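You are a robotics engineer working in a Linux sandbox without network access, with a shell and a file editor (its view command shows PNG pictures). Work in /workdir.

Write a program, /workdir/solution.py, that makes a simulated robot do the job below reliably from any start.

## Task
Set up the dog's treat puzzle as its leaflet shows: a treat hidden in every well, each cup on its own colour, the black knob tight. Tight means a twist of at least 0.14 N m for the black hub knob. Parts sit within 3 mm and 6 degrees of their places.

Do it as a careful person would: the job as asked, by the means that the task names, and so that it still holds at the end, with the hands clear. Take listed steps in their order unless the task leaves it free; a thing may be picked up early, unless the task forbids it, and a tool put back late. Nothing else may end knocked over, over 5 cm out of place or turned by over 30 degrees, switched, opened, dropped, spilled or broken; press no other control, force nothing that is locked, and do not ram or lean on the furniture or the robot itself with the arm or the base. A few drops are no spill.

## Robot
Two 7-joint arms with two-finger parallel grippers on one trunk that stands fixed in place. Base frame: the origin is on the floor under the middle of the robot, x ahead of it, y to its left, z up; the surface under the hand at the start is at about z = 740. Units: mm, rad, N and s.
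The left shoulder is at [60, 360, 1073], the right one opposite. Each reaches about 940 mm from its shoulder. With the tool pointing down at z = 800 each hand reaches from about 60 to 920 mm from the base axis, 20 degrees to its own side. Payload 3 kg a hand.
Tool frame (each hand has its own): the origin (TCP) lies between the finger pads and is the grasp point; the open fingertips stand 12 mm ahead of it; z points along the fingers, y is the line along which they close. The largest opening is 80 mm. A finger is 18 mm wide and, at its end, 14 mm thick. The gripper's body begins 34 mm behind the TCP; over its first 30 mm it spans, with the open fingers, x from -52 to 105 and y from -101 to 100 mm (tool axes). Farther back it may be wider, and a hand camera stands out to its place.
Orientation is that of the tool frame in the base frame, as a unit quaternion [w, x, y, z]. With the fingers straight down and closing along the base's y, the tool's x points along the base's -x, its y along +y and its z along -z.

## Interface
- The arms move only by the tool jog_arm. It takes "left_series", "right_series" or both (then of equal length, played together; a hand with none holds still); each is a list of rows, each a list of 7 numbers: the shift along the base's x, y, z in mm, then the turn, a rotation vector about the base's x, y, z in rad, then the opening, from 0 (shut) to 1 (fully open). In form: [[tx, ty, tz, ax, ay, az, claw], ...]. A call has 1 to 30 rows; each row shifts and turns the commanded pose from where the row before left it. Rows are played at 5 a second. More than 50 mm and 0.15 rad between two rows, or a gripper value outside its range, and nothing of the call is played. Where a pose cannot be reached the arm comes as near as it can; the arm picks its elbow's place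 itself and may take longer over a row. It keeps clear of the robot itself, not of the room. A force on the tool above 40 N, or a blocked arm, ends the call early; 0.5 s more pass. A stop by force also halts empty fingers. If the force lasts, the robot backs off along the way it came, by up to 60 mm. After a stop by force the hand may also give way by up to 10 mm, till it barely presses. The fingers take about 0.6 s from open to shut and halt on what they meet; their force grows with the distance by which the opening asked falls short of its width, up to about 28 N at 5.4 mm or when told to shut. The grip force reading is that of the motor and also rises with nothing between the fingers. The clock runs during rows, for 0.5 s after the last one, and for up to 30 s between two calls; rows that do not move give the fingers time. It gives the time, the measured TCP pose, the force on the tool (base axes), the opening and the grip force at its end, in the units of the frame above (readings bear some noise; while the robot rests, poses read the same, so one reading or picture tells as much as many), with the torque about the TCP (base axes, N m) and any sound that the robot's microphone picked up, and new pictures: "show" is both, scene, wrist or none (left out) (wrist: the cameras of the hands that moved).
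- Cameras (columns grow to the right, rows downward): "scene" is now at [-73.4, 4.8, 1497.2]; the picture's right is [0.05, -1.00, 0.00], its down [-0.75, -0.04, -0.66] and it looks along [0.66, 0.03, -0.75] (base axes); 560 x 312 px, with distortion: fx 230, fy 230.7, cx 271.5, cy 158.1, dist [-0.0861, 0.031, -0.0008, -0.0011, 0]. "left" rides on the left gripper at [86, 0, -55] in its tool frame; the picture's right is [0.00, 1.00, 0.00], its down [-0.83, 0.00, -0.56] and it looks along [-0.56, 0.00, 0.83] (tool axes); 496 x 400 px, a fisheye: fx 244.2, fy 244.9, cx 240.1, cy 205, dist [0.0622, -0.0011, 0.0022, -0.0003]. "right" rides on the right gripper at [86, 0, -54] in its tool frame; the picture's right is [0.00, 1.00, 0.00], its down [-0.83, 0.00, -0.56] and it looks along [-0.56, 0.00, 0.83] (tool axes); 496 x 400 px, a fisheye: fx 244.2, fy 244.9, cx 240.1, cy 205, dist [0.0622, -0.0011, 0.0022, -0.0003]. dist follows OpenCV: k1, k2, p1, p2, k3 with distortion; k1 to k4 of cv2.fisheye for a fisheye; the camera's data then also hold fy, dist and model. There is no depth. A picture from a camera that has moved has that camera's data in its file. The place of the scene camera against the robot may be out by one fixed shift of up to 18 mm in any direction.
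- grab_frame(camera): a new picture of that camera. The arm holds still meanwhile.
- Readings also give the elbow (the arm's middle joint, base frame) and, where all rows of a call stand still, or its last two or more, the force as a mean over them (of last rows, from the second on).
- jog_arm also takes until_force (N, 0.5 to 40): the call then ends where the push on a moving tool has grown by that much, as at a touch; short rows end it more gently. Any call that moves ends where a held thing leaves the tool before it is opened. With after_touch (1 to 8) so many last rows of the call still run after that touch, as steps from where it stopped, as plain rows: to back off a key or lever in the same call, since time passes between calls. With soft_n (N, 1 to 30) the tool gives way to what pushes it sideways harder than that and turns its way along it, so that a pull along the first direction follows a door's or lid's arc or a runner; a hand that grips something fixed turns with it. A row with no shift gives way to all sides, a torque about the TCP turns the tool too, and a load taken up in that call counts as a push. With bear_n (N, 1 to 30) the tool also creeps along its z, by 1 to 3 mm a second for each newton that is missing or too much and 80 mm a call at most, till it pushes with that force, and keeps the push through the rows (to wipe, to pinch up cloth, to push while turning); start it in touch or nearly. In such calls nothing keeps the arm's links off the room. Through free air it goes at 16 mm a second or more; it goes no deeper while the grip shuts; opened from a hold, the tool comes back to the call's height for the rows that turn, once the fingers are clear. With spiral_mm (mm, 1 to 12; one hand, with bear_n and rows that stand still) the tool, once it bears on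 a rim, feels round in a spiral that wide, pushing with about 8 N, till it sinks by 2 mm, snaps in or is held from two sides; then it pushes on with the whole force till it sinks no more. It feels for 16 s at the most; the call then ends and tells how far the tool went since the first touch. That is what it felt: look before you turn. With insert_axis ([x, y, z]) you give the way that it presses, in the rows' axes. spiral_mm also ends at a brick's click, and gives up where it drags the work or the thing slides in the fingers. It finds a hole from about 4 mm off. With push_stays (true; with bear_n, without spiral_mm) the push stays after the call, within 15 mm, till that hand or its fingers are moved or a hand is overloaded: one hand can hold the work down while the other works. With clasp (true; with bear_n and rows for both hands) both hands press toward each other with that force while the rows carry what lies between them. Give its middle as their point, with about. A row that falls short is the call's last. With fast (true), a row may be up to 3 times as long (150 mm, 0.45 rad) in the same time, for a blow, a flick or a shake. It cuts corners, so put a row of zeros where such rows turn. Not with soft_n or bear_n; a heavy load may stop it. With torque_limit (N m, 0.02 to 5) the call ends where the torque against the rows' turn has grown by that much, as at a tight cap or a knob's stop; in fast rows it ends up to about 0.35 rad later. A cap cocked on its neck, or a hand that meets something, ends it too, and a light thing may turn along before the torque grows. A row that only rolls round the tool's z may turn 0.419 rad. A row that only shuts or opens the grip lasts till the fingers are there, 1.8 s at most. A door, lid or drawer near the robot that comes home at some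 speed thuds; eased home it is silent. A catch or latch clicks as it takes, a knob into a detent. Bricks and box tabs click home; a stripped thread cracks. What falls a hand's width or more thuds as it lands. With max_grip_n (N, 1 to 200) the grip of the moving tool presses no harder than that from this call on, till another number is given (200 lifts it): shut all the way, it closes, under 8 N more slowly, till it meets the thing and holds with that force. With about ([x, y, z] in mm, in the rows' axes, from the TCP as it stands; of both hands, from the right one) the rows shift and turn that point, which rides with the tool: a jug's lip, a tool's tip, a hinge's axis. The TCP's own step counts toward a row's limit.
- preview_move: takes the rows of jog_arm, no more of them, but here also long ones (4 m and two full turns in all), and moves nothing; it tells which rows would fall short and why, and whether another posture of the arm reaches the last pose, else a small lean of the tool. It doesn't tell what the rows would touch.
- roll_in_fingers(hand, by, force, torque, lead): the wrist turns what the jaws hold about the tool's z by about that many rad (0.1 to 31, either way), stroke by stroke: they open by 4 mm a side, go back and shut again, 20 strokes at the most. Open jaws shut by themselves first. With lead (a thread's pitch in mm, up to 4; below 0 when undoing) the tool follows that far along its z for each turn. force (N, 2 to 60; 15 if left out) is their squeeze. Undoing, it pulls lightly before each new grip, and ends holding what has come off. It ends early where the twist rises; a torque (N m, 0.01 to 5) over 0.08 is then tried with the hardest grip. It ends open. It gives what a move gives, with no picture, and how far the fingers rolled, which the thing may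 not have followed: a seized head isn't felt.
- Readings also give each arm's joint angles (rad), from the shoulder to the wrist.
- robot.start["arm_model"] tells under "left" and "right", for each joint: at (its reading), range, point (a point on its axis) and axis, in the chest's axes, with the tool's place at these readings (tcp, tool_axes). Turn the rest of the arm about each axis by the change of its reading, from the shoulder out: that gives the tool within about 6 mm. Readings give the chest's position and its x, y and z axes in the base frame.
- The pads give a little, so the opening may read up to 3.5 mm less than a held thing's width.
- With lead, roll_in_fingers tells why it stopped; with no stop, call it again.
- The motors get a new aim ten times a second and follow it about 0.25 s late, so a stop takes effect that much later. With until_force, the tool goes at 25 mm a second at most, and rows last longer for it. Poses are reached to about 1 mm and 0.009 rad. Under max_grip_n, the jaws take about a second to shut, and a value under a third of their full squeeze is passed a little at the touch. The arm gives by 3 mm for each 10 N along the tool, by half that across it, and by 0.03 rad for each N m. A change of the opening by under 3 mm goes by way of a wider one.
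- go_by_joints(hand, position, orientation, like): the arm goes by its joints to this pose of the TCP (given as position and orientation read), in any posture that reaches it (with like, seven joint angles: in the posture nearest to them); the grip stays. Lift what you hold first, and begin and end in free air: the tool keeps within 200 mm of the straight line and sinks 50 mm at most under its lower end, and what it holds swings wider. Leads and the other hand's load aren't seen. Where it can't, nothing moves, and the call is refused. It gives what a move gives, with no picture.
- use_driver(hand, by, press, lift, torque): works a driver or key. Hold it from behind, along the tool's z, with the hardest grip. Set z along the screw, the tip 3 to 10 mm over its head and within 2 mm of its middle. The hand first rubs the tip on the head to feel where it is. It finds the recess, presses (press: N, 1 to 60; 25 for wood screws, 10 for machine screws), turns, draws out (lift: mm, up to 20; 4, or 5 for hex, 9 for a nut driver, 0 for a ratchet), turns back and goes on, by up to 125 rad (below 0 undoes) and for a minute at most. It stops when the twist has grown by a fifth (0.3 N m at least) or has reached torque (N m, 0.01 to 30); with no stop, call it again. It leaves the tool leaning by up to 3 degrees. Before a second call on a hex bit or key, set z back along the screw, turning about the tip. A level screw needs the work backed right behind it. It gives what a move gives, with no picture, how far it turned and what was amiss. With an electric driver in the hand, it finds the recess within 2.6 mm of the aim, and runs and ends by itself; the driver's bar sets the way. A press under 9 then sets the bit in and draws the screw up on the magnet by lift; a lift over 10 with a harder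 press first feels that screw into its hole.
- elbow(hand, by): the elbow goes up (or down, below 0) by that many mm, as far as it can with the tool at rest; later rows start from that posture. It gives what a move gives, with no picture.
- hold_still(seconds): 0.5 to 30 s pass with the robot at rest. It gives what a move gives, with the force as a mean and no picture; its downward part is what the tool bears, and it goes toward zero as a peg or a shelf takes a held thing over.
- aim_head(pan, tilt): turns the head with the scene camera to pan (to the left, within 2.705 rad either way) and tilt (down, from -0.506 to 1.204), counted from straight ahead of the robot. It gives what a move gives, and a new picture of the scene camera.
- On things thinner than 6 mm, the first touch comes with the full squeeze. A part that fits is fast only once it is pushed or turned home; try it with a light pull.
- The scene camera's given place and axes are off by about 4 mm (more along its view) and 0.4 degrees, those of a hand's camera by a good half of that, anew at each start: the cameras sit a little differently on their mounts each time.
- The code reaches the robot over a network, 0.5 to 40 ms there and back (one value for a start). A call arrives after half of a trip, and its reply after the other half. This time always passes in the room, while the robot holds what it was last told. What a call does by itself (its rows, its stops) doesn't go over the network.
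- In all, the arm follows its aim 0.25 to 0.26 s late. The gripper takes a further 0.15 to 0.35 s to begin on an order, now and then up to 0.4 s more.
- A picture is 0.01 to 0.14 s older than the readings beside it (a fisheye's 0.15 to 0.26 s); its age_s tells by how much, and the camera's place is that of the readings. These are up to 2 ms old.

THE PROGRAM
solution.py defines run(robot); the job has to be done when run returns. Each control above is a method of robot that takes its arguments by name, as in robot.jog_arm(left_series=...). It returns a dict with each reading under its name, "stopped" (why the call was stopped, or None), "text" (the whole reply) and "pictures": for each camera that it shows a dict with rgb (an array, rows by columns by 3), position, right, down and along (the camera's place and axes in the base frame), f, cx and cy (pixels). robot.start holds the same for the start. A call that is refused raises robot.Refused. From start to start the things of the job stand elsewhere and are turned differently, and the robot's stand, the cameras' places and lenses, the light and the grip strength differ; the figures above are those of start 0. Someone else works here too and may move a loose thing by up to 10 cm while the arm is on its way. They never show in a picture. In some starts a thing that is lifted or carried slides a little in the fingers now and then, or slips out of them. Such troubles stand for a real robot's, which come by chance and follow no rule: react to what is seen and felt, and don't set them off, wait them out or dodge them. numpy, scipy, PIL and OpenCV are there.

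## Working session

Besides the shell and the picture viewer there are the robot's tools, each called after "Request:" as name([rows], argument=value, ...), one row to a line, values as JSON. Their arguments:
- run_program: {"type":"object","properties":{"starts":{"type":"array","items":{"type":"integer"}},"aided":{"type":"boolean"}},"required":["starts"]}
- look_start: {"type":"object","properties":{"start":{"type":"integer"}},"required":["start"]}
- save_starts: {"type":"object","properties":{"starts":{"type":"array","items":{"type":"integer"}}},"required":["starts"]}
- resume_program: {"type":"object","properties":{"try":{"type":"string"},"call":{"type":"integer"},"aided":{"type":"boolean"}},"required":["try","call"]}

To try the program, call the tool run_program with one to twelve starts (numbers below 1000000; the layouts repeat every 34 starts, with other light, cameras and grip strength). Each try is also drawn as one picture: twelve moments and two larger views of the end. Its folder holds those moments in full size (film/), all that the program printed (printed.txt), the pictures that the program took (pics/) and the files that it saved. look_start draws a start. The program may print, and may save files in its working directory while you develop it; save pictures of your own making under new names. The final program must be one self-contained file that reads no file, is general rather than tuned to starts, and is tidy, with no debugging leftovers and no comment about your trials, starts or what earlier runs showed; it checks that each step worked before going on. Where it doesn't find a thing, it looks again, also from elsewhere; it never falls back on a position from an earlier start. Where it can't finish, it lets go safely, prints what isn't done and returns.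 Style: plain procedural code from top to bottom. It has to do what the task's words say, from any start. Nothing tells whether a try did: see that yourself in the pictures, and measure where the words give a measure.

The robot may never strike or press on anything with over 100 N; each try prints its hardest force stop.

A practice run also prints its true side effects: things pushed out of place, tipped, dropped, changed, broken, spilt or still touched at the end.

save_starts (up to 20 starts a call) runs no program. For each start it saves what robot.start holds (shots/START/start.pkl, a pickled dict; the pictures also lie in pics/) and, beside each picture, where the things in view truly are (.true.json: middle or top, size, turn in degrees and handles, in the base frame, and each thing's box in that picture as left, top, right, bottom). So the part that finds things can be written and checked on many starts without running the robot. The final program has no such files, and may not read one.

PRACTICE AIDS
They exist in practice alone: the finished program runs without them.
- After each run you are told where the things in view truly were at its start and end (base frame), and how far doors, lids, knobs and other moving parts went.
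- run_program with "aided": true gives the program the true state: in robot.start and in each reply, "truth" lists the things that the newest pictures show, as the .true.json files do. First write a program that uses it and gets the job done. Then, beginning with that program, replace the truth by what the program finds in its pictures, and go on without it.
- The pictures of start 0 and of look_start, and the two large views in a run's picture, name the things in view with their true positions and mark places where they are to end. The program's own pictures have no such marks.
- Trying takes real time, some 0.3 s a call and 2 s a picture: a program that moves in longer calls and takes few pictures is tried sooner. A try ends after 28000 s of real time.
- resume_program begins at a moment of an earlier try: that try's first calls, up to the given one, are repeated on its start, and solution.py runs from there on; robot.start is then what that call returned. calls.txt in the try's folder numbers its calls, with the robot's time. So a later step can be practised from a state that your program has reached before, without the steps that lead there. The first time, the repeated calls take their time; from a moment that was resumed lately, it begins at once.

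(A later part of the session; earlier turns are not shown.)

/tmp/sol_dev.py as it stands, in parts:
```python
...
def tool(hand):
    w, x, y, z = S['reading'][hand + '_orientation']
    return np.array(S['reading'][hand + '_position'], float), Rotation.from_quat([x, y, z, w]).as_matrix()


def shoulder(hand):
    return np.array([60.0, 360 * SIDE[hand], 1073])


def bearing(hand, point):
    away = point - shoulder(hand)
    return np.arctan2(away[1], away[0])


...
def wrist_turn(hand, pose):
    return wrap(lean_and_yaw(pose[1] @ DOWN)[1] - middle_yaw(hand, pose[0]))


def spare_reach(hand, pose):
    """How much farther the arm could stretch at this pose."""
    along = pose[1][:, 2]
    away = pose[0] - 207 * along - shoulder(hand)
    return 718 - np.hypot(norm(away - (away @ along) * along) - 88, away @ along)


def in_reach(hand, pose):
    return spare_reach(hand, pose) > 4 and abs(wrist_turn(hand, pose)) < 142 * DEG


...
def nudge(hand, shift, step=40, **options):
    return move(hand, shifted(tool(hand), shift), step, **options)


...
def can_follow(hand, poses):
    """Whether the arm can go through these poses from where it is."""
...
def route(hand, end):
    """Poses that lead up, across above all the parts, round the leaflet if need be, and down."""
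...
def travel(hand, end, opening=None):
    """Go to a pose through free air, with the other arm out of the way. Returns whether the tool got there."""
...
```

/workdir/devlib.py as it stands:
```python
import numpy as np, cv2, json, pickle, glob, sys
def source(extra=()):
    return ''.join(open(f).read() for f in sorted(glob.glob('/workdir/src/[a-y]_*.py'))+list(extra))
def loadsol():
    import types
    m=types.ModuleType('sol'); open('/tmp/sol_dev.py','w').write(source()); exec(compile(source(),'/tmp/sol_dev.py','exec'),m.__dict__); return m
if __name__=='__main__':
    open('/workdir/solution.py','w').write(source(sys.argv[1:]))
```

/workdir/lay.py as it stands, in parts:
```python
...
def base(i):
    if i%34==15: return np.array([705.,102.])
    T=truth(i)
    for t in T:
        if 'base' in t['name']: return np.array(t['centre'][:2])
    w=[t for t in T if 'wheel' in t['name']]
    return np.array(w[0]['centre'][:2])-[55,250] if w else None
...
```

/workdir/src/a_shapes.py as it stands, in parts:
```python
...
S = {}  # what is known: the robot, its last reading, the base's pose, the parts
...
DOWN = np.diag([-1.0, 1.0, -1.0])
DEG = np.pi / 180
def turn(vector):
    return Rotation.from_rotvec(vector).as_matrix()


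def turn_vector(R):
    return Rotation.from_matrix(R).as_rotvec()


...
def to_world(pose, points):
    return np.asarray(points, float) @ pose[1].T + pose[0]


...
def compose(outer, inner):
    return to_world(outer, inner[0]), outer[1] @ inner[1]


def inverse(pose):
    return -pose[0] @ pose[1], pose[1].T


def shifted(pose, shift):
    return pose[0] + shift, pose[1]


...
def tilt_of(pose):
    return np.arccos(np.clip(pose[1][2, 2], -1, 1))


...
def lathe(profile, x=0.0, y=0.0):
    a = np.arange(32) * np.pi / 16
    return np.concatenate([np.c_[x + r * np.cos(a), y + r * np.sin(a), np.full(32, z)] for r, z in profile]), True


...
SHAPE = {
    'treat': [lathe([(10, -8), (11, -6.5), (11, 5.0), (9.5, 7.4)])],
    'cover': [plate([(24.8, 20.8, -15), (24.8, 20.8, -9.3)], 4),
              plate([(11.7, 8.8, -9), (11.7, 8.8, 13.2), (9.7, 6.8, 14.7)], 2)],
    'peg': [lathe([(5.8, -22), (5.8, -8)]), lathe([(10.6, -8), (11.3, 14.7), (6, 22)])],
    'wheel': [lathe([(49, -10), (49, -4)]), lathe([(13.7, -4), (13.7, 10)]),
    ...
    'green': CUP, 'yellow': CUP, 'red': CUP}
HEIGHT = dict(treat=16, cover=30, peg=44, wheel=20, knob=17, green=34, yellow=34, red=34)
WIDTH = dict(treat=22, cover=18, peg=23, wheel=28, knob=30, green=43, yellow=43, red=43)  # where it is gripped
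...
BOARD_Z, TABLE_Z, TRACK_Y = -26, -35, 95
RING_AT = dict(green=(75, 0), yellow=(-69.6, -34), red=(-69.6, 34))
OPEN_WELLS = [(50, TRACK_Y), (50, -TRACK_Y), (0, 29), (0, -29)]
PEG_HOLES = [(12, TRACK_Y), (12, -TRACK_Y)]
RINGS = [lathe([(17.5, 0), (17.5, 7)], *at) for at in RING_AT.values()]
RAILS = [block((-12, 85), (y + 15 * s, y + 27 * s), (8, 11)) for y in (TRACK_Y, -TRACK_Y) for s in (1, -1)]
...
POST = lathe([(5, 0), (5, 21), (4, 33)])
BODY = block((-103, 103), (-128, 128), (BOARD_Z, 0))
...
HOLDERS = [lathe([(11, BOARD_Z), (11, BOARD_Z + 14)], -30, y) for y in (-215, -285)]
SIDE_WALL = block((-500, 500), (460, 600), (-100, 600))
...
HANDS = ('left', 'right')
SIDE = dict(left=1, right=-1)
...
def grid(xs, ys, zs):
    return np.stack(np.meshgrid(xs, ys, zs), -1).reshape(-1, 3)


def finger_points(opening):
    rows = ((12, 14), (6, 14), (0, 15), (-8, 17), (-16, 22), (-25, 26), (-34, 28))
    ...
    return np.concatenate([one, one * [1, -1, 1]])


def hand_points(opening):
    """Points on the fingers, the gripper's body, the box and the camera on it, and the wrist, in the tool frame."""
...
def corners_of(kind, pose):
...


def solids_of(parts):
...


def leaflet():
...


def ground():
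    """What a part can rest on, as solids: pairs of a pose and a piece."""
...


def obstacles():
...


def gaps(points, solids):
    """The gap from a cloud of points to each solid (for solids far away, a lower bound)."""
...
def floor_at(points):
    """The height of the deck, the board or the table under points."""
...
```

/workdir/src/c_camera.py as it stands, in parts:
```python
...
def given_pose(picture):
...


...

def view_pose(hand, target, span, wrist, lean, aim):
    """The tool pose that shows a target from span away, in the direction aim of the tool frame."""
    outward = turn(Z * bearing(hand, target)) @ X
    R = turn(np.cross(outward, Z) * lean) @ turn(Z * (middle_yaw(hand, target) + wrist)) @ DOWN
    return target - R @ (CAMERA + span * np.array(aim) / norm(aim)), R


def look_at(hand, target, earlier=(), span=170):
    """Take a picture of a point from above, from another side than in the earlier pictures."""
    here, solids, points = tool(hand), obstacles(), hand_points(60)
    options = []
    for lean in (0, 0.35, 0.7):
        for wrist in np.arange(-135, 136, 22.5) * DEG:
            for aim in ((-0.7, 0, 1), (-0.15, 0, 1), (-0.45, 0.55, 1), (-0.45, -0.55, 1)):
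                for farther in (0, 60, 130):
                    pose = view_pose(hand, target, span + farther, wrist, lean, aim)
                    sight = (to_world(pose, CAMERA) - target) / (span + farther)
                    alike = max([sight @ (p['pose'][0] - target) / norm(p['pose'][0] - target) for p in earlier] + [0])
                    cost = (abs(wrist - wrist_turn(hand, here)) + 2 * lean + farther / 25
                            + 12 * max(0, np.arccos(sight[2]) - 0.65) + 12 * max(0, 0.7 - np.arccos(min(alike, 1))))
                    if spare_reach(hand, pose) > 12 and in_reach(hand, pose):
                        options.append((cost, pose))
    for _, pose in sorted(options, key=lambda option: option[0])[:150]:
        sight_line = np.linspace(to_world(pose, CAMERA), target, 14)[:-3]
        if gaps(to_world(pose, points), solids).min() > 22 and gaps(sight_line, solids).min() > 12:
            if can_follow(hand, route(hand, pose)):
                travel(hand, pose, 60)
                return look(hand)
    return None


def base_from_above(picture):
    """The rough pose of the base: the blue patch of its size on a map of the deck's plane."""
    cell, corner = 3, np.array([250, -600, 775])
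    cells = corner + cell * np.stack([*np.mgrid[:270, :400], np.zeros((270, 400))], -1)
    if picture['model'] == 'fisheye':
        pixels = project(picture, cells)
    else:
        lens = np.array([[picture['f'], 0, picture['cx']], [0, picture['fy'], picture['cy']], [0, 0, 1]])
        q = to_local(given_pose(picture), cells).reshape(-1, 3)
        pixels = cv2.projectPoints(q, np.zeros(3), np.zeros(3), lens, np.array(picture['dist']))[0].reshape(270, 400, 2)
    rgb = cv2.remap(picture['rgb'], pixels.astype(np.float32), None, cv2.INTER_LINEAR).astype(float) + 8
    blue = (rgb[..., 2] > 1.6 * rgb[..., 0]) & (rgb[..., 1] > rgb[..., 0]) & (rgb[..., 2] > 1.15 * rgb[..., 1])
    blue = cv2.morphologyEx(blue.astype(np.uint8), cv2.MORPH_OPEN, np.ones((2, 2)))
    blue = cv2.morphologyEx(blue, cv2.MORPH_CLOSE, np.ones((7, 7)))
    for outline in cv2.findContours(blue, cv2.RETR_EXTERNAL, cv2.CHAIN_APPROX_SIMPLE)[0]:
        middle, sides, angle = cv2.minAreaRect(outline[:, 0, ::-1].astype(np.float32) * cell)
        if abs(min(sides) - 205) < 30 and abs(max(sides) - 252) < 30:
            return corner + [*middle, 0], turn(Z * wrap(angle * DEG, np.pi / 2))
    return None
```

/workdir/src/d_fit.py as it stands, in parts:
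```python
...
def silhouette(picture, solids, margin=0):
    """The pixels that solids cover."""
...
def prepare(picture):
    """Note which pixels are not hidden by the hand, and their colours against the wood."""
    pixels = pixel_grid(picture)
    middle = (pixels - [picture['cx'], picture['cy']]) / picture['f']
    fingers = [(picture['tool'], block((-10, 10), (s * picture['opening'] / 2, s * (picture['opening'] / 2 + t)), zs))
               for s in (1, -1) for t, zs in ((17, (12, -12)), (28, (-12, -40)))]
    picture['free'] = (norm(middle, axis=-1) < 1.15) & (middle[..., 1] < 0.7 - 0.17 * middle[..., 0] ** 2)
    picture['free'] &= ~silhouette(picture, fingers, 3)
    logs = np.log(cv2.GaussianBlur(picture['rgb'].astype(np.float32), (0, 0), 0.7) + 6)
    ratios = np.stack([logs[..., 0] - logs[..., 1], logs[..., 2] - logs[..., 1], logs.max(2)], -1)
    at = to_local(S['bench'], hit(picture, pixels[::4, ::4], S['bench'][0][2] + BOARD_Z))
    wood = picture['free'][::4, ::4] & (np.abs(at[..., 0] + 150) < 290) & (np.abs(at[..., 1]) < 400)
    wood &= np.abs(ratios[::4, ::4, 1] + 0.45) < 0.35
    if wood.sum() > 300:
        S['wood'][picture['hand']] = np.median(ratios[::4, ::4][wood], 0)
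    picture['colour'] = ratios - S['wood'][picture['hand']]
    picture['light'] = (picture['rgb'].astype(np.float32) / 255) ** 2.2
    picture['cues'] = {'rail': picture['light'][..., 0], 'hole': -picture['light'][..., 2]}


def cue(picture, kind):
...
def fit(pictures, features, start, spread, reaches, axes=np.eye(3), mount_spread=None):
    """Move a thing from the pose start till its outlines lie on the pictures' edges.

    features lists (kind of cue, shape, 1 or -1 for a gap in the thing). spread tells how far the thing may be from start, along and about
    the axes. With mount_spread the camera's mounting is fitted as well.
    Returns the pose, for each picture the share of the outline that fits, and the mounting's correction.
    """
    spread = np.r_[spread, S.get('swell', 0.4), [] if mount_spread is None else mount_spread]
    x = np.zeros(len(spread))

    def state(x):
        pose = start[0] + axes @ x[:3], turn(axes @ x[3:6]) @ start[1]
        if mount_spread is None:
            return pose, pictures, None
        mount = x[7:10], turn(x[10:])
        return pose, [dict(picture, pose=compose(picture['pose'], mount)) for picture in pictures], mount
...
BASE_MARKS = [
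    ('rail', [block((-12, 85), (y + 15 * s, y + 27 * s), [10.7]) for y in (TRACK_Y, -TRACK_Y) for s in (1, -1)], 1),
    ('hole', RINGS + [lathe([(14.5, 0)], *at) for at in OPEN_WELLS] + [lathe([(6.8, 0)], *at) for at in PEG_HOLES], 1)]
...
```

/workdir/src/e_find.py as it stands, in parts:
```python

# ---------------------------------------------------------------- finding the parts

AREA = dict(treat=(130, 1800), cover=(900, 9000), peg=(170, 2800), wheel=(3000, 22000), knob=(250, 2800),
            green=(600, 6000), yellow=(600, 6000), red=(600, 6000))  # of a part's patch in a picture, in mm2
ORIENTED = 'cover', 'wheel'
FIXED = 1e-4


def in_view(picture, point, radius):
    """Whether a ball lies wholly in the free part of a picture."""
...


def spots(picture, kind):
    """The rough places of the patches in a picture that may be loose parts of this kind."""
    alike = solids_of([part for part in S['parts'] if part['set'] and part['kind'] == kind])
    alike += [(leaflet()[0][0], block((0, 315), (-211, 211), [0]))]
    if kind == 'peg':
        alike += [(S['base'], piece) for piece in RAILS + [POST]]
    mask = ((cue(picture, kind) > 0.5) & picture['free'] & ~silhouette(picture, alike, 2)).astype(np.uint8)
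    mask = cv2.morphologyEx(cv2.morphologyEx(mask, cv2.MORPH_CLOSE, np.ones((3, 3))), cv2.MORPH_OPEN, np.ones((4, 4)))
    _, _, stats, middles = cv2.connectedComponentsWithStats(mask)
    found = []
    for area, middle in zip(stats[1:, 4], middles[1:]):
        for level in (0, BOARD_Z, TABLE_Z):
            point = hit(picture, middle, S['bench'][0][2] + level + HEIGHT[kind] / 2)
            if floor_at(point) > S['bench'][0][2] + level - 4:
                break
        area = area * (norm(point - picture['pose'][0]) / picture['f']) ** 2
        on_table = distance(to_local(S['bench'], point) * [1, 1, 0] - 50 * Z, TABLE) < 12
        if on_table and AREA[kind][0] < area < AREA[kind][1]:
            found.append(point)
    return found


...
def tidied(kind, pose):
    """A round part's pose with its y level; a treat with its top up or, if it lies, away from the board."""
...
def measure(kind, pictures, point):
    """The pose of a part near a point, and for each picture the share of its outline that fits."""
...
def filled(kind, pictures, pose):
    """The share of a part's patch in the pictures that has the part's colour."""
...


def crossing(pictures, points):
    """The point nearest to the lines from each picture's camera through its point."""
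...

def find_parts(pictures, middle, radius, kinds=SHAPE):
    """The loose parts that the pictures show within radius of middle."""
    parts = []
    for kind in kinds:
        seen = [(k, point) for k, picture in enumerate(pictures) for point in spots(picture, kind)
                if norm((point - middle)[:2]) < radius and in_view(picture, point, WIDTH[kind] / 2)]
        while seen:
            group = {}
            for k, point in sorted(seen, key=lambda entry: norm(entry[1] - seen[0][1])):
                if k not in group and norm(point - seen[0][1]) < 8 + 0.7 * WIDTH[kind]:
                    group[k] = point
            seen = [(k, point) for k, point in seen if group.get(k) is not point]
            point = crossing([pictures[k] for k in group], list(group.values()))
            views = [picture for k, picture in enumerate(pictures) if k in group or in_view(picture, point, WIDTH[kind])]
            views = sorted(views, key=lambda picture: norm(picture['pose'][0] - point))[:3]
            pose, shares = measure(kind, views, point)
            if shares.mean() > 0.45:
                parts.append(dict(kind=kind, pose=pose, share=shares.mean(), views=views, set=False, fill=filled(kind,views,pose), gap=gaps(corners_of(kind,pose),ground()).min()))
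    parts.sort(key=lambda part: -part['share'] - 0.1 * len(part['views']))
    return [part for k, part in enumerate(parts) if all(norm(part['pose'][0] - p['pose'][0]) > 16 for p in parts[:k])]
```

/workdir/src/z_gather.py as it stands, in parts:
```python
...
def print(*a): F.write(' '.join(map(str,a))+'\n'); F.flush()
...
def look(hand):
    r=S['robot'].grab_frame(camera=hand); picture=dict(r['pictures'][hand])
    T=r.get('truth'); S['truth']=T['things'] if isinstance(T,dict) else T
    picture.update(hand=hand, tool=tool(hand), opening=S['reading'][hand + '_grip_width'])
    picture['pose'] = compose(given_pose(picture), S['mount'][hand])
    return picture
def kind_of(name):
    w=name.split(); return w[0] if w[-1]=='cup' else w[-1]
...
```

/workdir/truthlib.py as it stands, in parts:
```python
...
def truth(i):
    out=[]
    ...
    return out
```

View /workdir/view/a.png

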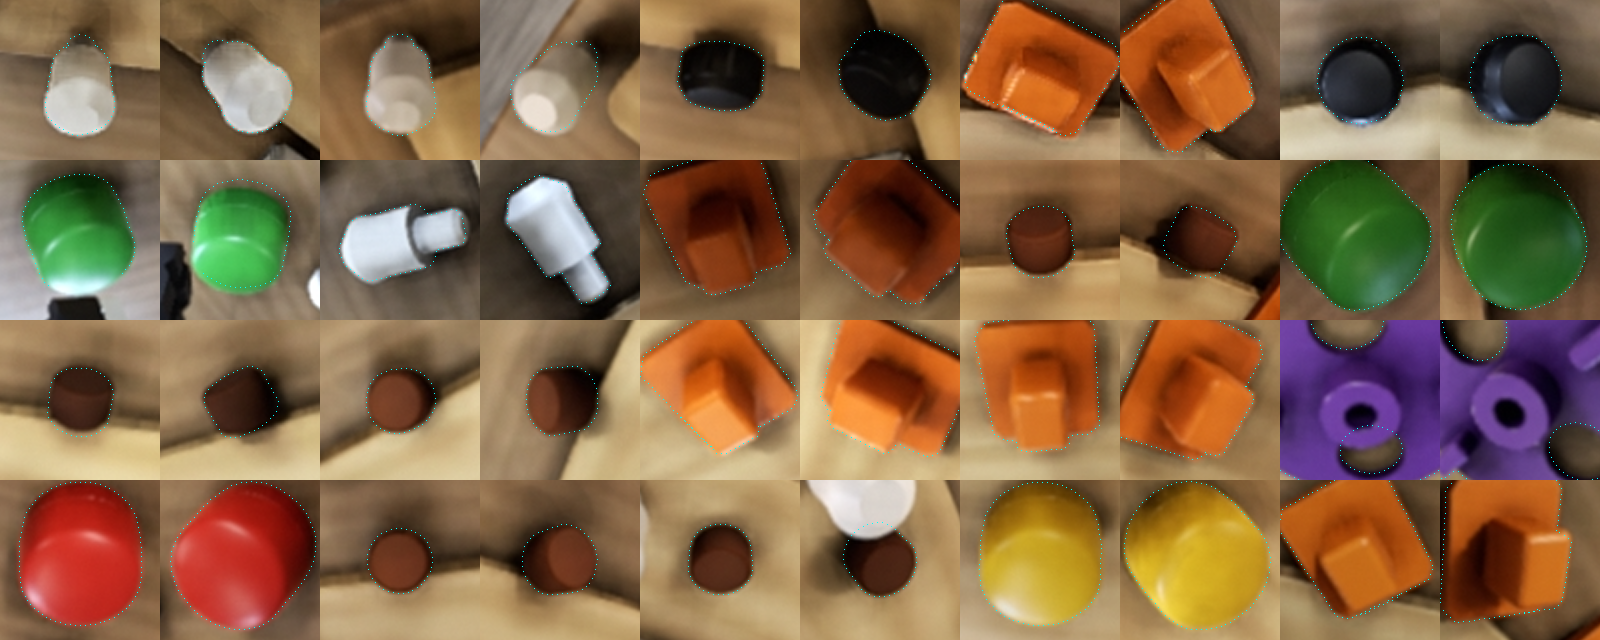

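```bash
cd /workdir; mv src/z_gather.py old/; python3 - <<'E'
e=open('src/e_find.py').read()
i=e.index("def find_parts(")
e=e[:i]+'''def find_parts(pictures, middle, radius, kinds):
    """The loose parts that the pictures show within radius of middle, the best fitting first."""
    found = []
    for kind in kinds:
        seen = [(k, point) for k, picture in enumerate(pictures) for point in spots(picture, kind)
                if norm((point - middle)[:2]) < radius and in_view(picture, point, WIDTH[kind] / 2)]
        while seen:
            group = {}
            for k, point in sorted(seen, key=lambda entry: norm(entry[1] - seen[0][1])):
                if k not in group and norm(point - seen[0][1]) < 8 + 0.7 * WIDTH[kind]:
                    group[k] = point
            seen = [(k, point) for k, point in seen if group.get(k) is not point]
            point = crossing([pictures[k] for k in group], list(group.values()))
            views = [picture for k, picture in enumerate(pictures) if k in group or in_view(picture, point, WIDTH[kind])]
            views = sorted(views, key=lambda picture: norm(picture['pose'][0] - point))[:3]
            pose, shares = measure(kind, views, point)
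            gap, fill = gaps(corners_of(kind, pose), ground()).min(), filled(kind, views, pose)
            if shares.mean() > 0.45 and fill > 0.45 and gap > -9:
                found.append(dict(kind=kind, pose=shifted(pose, -Z * gap * (abs(gap) < 4)), set=False,
                                  score=shares.mean() + fill + 0.1 * min(len(views), 2),
                                  sure=len(views) > 1 and shares.min() > 0.45))
    parts = []
    for part in sorted(found, key=lambda part: -part['score']):
        if gaps(part['pose'][0][None], solids_of(parts) + leaflet()).min() > 5:
            parts.append(part)
    return parts
'''
e=e.replace("""        alike += [(S['base'], piece) for piece in RAILS + [POST]]
""","""        alike += [(S['base'], piece) for piece in RAILS + [POST]]
    if kind == 'knob':
        alike += [(S['base'], lathe([(13, 0)], *at)) for at in WELLS]
""")
open('src/e_find.py','w').write(e)
a=open('src/a_shapes.py').read()
a=a.replace("""OPEN_WELLS = [(50, TRACK_Y), (50, -TRACK_Y), (0, 29), (0, -29)]
""","""OPEN_WELLS = [(50, TRACK_Y), (50, -TRACK_Y), (0, 29), (0, -29)]
WELLS = OPEN_WELLS + list(RING_AT.values())
""")
a=a.replace("HEIGHT = dict(","COUNT = dict(treat=7, cover=2, peg=2, wheel=1, knob=1, green=1, yellow=1, red=1)\nHEIGHT = dict(")
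open('src/a_shapes.py','w').write(a)

c=open('src/c_camera.py').read()
c=c.replace("""    picture['pose'] = compose(given_pose(picture), S['mount'][hand])
    return picture
""","""    picture['pose'] = compose(given_pose(picture), S['mount'][hand])
    return prepare(picture)
""")
c=c.replace("""    here, solids, points = tool(hand), obstacles(), hand_points(60)
    options = []""","""    here, solids, options = tool(hand), obstacles(), []""")
c=c.replace("""        if gaps(to_world(pose, points), solids).min() > 22 and gaps(sight_line, solids).min() > 12:
            if can_follow(hand, route(hand, pose)):
                travel(hand, pose, 60)
                return look(hand)
    return None
""","""        picture = gaps(sight_line, solids).min() > 12 and look_from(hand, pose)
        if picture:
            return picture
    return None
""")
c=c.replace('''def view_pose(''','''def look_from(hand, pose):
    """Take a picture from a pose, drawn in to where the arm reaches; None if there is no room for the hand."""
    pose = shifted(pose, turn(Z * bearing(hand, pose[0])) @ X * min(0, spare_reach(hand, pose) - 12))
    if gaps(to_world(pose, hand_points(60)), obstacles()).min() < 22 or not can_follow(hand, route(hand, pose)):
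        return None
    travel(hand, pose, 60)
    return look(hand)


def view_pose(''')
i=c.index("def base_from_above"); BFA=c[i:]; c=c[:i].rstrip()+'\n'
open('src/c_camera.py','w').write(c)
d=open('src/d_fit.py').read()
d=d.replace("""    picture['cues'] = {'rail': picture['light'][..., 0], 'hole': -picture['light'][..., 2]}
""","""    picture['cues'] = {'rail': picture['light'][..., 0], 'hole': -picture['light'][..., 2]}
    return picture
""").replace("spread = np.r_[spread, S.get('swell', 0.4),","spread = np.r_[spread, 0.4,")
open('src/d_fit.py','w').write(d)

open('src/f_survey.py','w').write('''

# ---------------------------------------------------------------- the base and the survey

# Views of the base: the wrist's turn in degrees, the tool's lean, the distance, where in the picture.
BASE_VIEWS = ((45, 0, 260, 0.45), (100, 0, 190, 0.6), (20, 0.4, 210, 0.4), (-20, 0, 180, 0.5), (-80, 0, 190, 0.6),
              (-130, 0.3, 200, 0.5))
# Places over a hand's half of the table, for the first survey and for the next.
TABLE_VIEWS = ((30, 200), (-140, 200), (-310, 200)), ((-20, 310), (-30, 70), (-220, 50), (-240, 310))


'''+BFA+'''

def find_base(pictures):
    """The rough pose of the base, from these pictures or else from new ones of the head's camera."""
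    for picture in pictures:
        pose = base_from_above(dict(picture, pose=given_pose(picture)))
        if pose:
            return pose
    for pan, tilt in ((0, 0.85), (0.3, 0.7), (-0.3, 0.7), (0, 1.1), (0, 0.55)):
        pose = base_from_above(S['robot'].aim_head(pan=pan, tilt=tilt)['pictures']['scene'])
        if pose:
            return pose
    raise Stuck('the base is not to be seen')


def views_of_base(hand, views=BASE_VIEWS):
    poses = [view_pose(hand, S['base'][0], span, wrist * SIDE[hand] * DEG, lean, (-aim, 0, 1))
             for wrist, lean, span, aim in views]
    return [picture for picture in (look_from(hand, pose) for pose in poses) if picture]


def views_of_table(hand, count):
    """Pictures of a hand's half of the table; count tells how many surveys there have been."""
    corner, pictures = to_world(S['bench'], [170, 330 * SIDE[hand], -20]), []
    for _ in range(2):
        pictures += filter(None, [look_at(hand, corner, pictures, 230 - 30 * (count % 3))])
    for x, y in TABLE_VIEWS[count % 2]:
        pictures += filter(None, [look_from(hand, (to_world(S['bench'], [x, y * SIDE[hand], 200]), DOWN))])
    return pictures


def fit_mount(pictures, height_spread):
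    """Fit the base's pose and a camera's mounting together."""
    spread = [20, 20, height_spread, FIXED, FIXED, 0.1]
    rough = fit(pictures, BASE_MARKS, S['base'], spread, (12, 8, 5))[0]
    pose, shares, mount = fit(pictures, BASE_MARKS, rough, spread, (8, 5, 3, 2, 2), mount_spread=[3] * 3 + [0.006] * 3)
    if shares.mean() < 0.5:
        raise Stuck("the base's outline doesn't fit the pictures")
    return pose, mount


def touch_deck(hand):
    """The height of the deck, felt with shut fingers on a bare spot."""
    spot = to_world(S['base'], [-35, 45 * SIDE[hand], 20]), S['base'][1] @ DOWN
    if not travel(hand, spot, 0) or nudge(hand, -16 * Z, 0.8, until_force=2):
        raise Stuck('the deck is not where the pictures show it')
    height = tool(hand)[0][2] - 12
    nudge(hand, 20 * Z)
    return height


def get_bearings():
    """Find the base, calibrate both hand cameras on it and find the parts."""
    S['bench'] = S['base'] = find_base([S['reading']['pictures'][name] for name in ('left', 'right', 'scene')])
    hands = sorted(HANDS, key=lambda hand: SIDE[hand] * S['base'][0][1])
    S['working'], of_base, of_table = hands[1], {}, {}
    for hand in hands:
        of_base[hand] = views_of_base(hand)
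        S['bench'] = S['base'] = fit_mount(of_base[hand], 8)[0]
        of_table[hand] = views_of_table(hand, 0)
    S['base'] = np.array([*S['base'][0][:2], touch_deck(hands[1])]), S['base'][1]
    for hand in hands:
        S['base'], S['mount'][hand] = fit_mount(of_base[hand] + of_table[hand][-3:-1], FIXED)
        for picture in of_table[hand]:
            picture['pose'] = compose(picture['pose'], S['mount'][hand])
    S['bench'] = S['base']
    update(of_table['left'] + of_table['right'], S['bench'][0], np.inf)


def move_base(pose):
    """Note the base's new pose; the parts that are set go with it."""
    for part in S['parts']:
        if part['set']:
            part['pose'] = compose(pose, compose(inverse(S['base']), part['pose']))
    S['base'] = pose


def follow_base(pictures, reaches=(5, 3, 2, 2)):
    """Correct the pose of the base, which stands loose. Returns whether it is about where it was."""
    views = []
    for picture in pictures:
        held = S['held'][picture['hand']]
        things = S['parts'] + ([dict(kind=held[0], pose=compose(picture['tool'], held[1]))] if held else [])
        views.append(dict(picture, hidden=silhouette(picture, solids_of(things), 3)))
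    pose, shares, _ = fit(views, BASE_MARKS, S['base'], [reaches[0]] * 2 + [FIXED] * 3 + [reaches[0] / 300], reaches)
    if shares.mean() > 0.4:
        move_base(pose)
    return shares.mean() > 0.4


def loose(kind):
    return [part for part in S['parts'] if part['kind'] == kind and not part['set']]


def wanted(kind):
    """How many parts of a kind are not yet set."""
    return COUNT[kind] - sum(part['kind'] == kind and part['set'] for part in S['parts'])


def forget(part):
    S['parts'] = [other for other in S['parts'] if other is not part]


def update(pictures, middle, radius):
    """Bring what is known of the loose parts round a point up to date."""
    found = find_parts(pictures, middle, radius, [kind for kind in SHAPE if wanted(kind)])
    for part in [part for part in S['parts'] if not part['set']]:
        at = part['pose'][0]
        views = [picture for picture in pictures if in_view(picture, at, WIDTH[part['kind']] / 2)
                 and norm(picture['pose'][0] - at) < 400]
        if (gaps(at[None], solids_of(found) + leaflet()).min() < 5
                or len(views) > 1 and filled(part['kind'], views, part['pose']) < 0.2):
            forget(part)
    for part in found:
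        if len(loose(part['kind'])) < wanted(part['kind']) or part['score'] > 1.65:
            S['parts'].append(part)


def survey():
    """Look over the whole table again."""
    S['surveys'] += 1
    hands = sorted(HANDS, key=lambda hand: hand != S['working'])
    update([picture for hand in hands for picture in views_of_table(hand, S['surveys'])], S['bench'][0], np.inf)


def nearest_hand(point):
    """The hand to look at a point with."""
    return min(HANDS, key=lambda hand: norm(point - shoulder(hand)) - 60 * (hand == S['working']))


def two_views(hand, point, span=170):
    pictures = []
    for _ in range(2):
        pictures += filter(None, [look_at(hand, point, pictures, span)])
    return pictures


def inspect(hand, part):
    """Measure a part and its neighbours from two sides. Returns the part as it is now, and the pictures."""
    point, pictures = part['pose'][0], two_views(hand, part['pose'][0])
    for _ in range(3):
        update(pictures[-2:], point, 125)
        there = [other for other in loose(part['kind']) if norm(other['pose'][0] - point) < 20]
        if not there:
            return None, pictures
        if there[0]['sure'] and there[0] is not part:
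            return there[0], pictures[-2:]
        pictures += filter(None, [look_at(hand, point, pictures)])
    forget(there[0])
    return None, pictures
''')
a=open('src/a_shapes.py').read()
a=a.replace('''the parts


# ---------------------------------------------------------------- poses''','''the parts


class Stuck(Exception):
    """A step can't be done."""


# ---------------------------------------------------------------- poses''')
open('src/a_shapes.py','w').write(a)
E
cat > src/g_plan.py <<'E'


# ---------------------------------------------------------------- planning grips

# For each kind: the height on its axis at which the pads hold it, the most that the tool may be pitched against
# it when it is set in (degrees), the slant from which it rights itself (degrees), how far it may sink by itself
# into its place, and how far above its place it can first touch.
HANDLING = dict(treat=(6, 30, 30, np.arange(9.5, 26, 1), 23), cover=(5, 30, 8, [0], 8), peg=(10.5, 60, 0, [0, 3, 6], 14),
                wheel=(4, 30, 8, [0], 33), knob=(1, 0, 15, [0], 5), green=(5, 45, 10, [0, 3], 8),
                yellow=(5, 45, 10, [0, 3], 8), red=(5, 45, 10, [0, 3], 8))
PADS_AT, PITCH, SLANT, SINK, ENTRY = ({kind: row[k] for kind, row in HANDLING.items()} for k in range(5))
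SPINS = np.arange(24) * 15 * DEG


def way_in(R):
    """The direction in which the open fingers come down past a part."""
    way = R[:, 1] * R[2, 1] - Z
    return way / norm(way)


def grip_width(kind, hold):
    """The width of a part along the line on which the fingers close."""
    return np.ptp(to_world(hold, SHAPE[kind][min(1, len(SHAPE[kind]) - 1)][0])[:, 1])


def strain(hand, pose):
    """How awkward a pose is for the arm."""
    if not in_reach(hand, pose) or pose[1][2, 2] > -0.45:
        return np.inf
    return (0.12 * wrist_turn(hand, pose) ** 2 + np.arccos(min(1, -pose[1][2, 2]))
            + 0.03 * max(0, 30 - spare_reach(hand, pose)))


def crowding(pose, opening, own, others):
    """How tight it is for the hand on its way down to a pose: 0 with room to spare, inf if it would touch."""
    points = to_world(pose, hand_points(opening))
    fingers, body = np.split(points, [len(finger_points(opening))])
    firm, frail = ground() + own, solids_of(others) + leaflet() + [(S['bench'], SIDE_WALL)]
    if gaps(fingers, firm).min() < 1.3 or gaps(body, firm).min() < 6:
        return np.inf
    room = min(min(gaps(fingers - way_in(pose[1]) * back, frail).min(), gaps(body - way_in(pose[1]) * back, frail).min() - 4)
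               for back in (0, 15, 35, 70))
    return np.inf if room < 3 else 0.08 * max(0, 12 - room)


def cheapest(options, extra):
    """The best of options, tuples that begin with a cost, when extra(option) gives a further cost and a result."""
    best = np.inf, None
    for option in sorted(options, key=lambda option: option[0]):
        if option[0] >= best[0] - 0.05:
            break
        cost, result = extra(option)
        if option[0] + cost < best[0]:
            best = option[0] + cost, result
    return best


def best_release(hand, kind, hold, goal, exact, others):
    """The cost of the best way to set a held part down at goal, and the part's pose as it is let go."""
    options = []
    closing = hold[1][1]
    for spin in (0, np.pi) if exact and kind in ORIENTED else SPINS:
        for slant in [0] if exact else np.unique([-1, -0.5, 0, 0.5, 1] * np.array(SLANT[kind] * DEG)):
            R = goal[1] @ turn(Z * spin) @ turn(closing * slant)
            rise = -corners_of(kind, (np.zeros(3), R))[:, 2].min() - HEIGHT[kind] / 2
            for sink in SINK[kind] if exact else [0]:
                part = goal[0] + Z * (rise + sink), R
                cost = strain(hand, compose(part, inverse(hold))) + 4 * abs(slant) + 0.15 * (sink - SINK[kind][0] * exact)
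                options.append((cost, part))
    opening = grip_width(kind, hold) + 10
    return cheapest(options, lambda option: (crowding(compose(option[1], inverse(hold)), opening, [], others), option[1]))


def grips(part, most_pitch, barred):
    """Ways to grip a part, as (cost, hand, the tool's pose, a key that is alike for grips that hold it alike)."""
    kind, pose = part['kind'], part['pose']
    options = []
    for spin in SPINS[::6] if kind == 'cover' else SPINS:
        for pitch in [p for p in np.arange(-90, 91, 7.5) if abs(p) <= most_pitch]:
            R = pose[1] @ turn(Z * spin) @ DOWN @ turn(Y * pitch * DEG)
            if R[2, 2] > -0.45 or abs(R[2, 1]) > 0.62 or abs(R[2, 1]) > 0.1 and tilt_of(pose) > 45 * DEG:
                continue
            way = way_in(R)
            for lift in [lift for lift in (0, 2.5, 5) if lift + 5 < 6 * R[:, 2] @ way + 9 * abs(R[:, 0] @ way)]:
                grip = to_world(pose, Z * PADS_AT[kind]) - 6 * R[:, 2] - lift * way, R
                cost = 1.5 * abs(pitch) * DEG + 0.1 * lift + 1.5 * (kind == 'cover' and abs(np.sin(spin)) > 0.5)
                for hand in HANDS:
                    if not any(hand == other and norm(turn_vector(R @ bad.T)) < 0.3 for other, bad in barred):
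                        key = hand, pitch, lift, spin if kind in ORIENTED else 0
                        options.append((cost + strain(hand, grip) + 0.25 * (hand != S['working']), hand, grip, key))
    return options


def best_grip(part, most_pitch, others, then, barred=()):
    """The cost of the best grip, and its plan; then(hand, hold) gives the cost and the plan of what follows."""
    sequels = {}

    def extra(option):
        _, hand, grip, key = option
        if sequels.get(key, [0])[0] == np.inf:
            return np.inf, None
        hold = compose(inverse(grip), part['pose'])
        cost, opening = min((crowding(grip, min(80, grip_width(part['kind'], hold) + play), solids_of([part]), others)
                             + 0.05 * (18 - play), min(80, grip_width(part['kind'], hold) + play)) for play in (18, 10))
        if cost == np.inf:
            return cost, None
        if key not in sequels:
            sequels[key] = then(hand, hold)
        return cost + sequels[key][0], dict(hand=hand, grip=grip, opening=opening, spot=sequels[key][1])

    return cheapest(grips(part, most_pitch, barred), extra)


def direct_plan(part, goal, others, barred=()):
    """A plan that takes a part straight to its place."""
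    return best_grip(part, PITCH[part['kind']], others, barred=barred,
                     then=lambda hand, hold: (best_release(hand, part['kind'], hold, goal, True, others)[0], None))


def free_spots(kind, start, goal, others):
    """Bare, level spots from which an upright part can be taken straight to its place, the nearest first."""
    spots = []
    for point in to_world(S['bench'], grid([-340, -290, -250, -160, -80, 0], np.arange(-320, 321, 40), [0])):
        pose = np.array([*point[:2], floor_at(point) + HEIGHT[kind] / 2]), np.eye(3)
        around = pose[0] + 1.25 * corners_of(kind, (np.zeros(3), np.eye(3))) + Z * HEIGHT[kind] / 8
        beside = [(S['base'], BODY)] + [(S['bench'], piece) for piece in HOLDERS] + solids_of(others)
        if np.ptp(floor_at(around + grid([-12, 12], [0], [0])[:, None])) == 0 and gaps(around, beside).min() > 22:
            room = min(gaps(around, beside).min(), 50)
            spots.append((norm(pose[0] - start) + norm(pose[0] - goal[0]) - 5 * room, pose))
    spots = [pose for _, pose in sorted(spots, key=lambda spot: spot[0])]
    good = (pose for pose in spots[:40] if direct_plan(dict(kind=kind, pose=pose), goal, others)[1])
    return [pose for _, pose in zip(range(5), good)]


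def best_spot(hand, kind, hold, spots, others):
    return cheapest([(0.15 * k, spot) for k, spot in enumerate(spots)],
                    lambda option: (best_release(hand, kind, hold, option[1], False, others)[0], option[1]))


def make_plan(part, goal, barred=()):
    """Hand, grip and opening for a part, and the spot to put it down on if it must be gripped anew; or None."""
    others = [other for other in S['parts'] if other is not part]
    plan = direct_plan(part, goal, others, barred)[1]
    if plan is None:
        spots = free_spots(part['kind'], part['pose'][0], goal, others)
        plan = best_grip(part, 90, others, lambda hand, hold: best_spot(hand, part['kind'], hold, spots, others), barred)[1]
    return plan
E
cat > t11.py <<'E'
from devlib import *; from lay import base; from truthlib import truth
import time, multiprocessing as mp
s=loadsol(); np.set_printoptions(precision=0,suppress=True,linewidth=190); S=s.S
def kind_of(name):
    w=name.split(); return w[0] if w[-1]=='cup' else w[-1]
PL=[('treat',(*w,-8)) for w in s.WELLS]+[('cover',(-45,y,15)) for y in (95,-95)]+[('peg',(*h,8)) for h in s.PEG_HOLES]+[('wheel',(0,0,11)),('knob',(0,0,37))]+[(k,(*v,18)) for k,v in s.RING_AT.items()]
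def lean(R): return round(np.degrees(np.arccos(min(1,-R[2,2]))))
def one(i):
    t0=time.time(); rng=np.random.default_rng(i); b=np.r_[base(i),775]; S['bench']=S['base']=(b,np.eye(3)); S['parts']=[]; S['working']='left'; out=[]
    for t in truth(i):
        k=kind_of(t['name'])
        if k not in s.SHAPE: continue
        c=np.array(t['centre'],float); tl=np.radians(t['tilt']); R=s.turn(s.Z*np.radians(t['yaw']+90)) if k in s.ORIENTED else np.eye(3)
        if tl>.05:
            az=0 if c[0]>b[0] else np.pi
            if k=='peg': az=rng.uniform(0,6.28)
            R=s.turn(s.turn(s.Z*az)@s.Y*tl)@R
        S['parts'].append(dict(kind=k,pose=s.tidied(k,(c,R)),set=False))
    for k,at in PL:
        goal=s.compose(S['base'],(np.array(at,float),np.eye(3))); part=min(s.loose(k),key=lambda p:np.linalg.norm(p['pose'][0]-goal[0])); msg=''
        for step in range(3):
            plan=s.make_plan(part,goal); c=part['pose'][0]-b
            if not plan: msg+=f' NO PLAN {c} t{np.degrees(s.tilt_of(part["pose"])):.0f}'; break
            hold=s.compose(s.inverse(plan['grip']),part['pose']); others=[p for p in S['parts'] if p is not part]; h=plan['hand']; S['working']=h
            cost,rel=s.best_release(h,k,hold,plan['spot'] or goal,plan['spot'] is None,others); T=s.compose(rel,s.inverse(hold))
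            tilt=np.degrees(s.tilt_of(part['pose']))
            if plan['spot'] or lean(plan['grip'][1])>tilt+1 or lean(T[1])>1 or plan['opening']<s.WIDTH[k]+14:
                msg+=f" [{h[0]} {c[:2]} t{tilt:.0f} pick{lean(plan['grip'][1])} put{lean(T[1])} sl{np.degrees(s.tilt_of(rel)):.0f} o{plan['opening']:.0f}"+(f" via{(plan['spot'][0]-b)[:2]}]" if plan['spot'] else ']')
            if not plan['spot']: break
            part['pose']=plan['spot']
        part['set']=True; part['pose']=s.shifted(goal,s.X*95*(k=='cover'))
        if msg: out.append(k+msg)
    return i,b,round(time.time()-t0),out
if __name__=='__main__':
  with mp.Pool(2) as pool:
    for i,b,t,out in pool.imap(one,[int(a) for a in sys.argv[1:]] or range(34)): print(i,b[:2],f'{t}s',*out,sep=' | ',flush=True)
E
export OMP_NUM_THREADS=1 OPENBLAS_NUM_THREADS=1; time python3 t11.py 0 1 9 14
```

```text
0 | [655. 102.] | 188s | treat [l [-209.  -54.] t90 pick30 put45 sl15 o40 via[-160.  -40.]] | green [r [ 225. -309.] t0 pick15 put15 sl0 o62] | red [r [ 153. -382.] t15 pick0 put15 sl0 o62]
1 | [655.   2.] | 288s | treat [r [-208.  145.] t90 pick30 put45 sl15 o40 via[-160.  160.]] | peg [r [ 127. -325.] t87 pick27 put60 sl0 o41 via[ -80. -200.]]
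9 | [755. 152.] | 183s | treat [l [-141. -179.] t0 pick7 put7 sl0 o40] | treat [l [-208. -108.] t90 pick45 put30 sl15 o40 via[-160.  -80.]] | treat [l [-247.   -6.] t0 pick8 put8 sl0 o40] | treat [l [-210. -159.] t0 pick15 put15 sl0 o40] | peg [l [ -30. -285.] t0 pick15 put15 sl0 o41] | knob [l [-210. -217.] t0 pick23 put22 sl0 o48 via[-160. -200.]] | green [r [  65. -355.] t0 pick0 put0 sl0 o62 via[-160. -200.]] [l [-160. -200.] t0 pick7 put7 sl0 o62] | red [r [ 148. -334.] t18 pick28 put45 sl0 o62]
14 | [705.  52.] | 241s | treat NO PLAN [151. 260. -24.] t90 | peg NO PLAN [ 166. -262.  -24.] t87 | green [r [ 145. -372.] t20 pick3 put23 sl0 o62]
real	8m50.284s
user	14m51.351s
sys	0m0.346s
```

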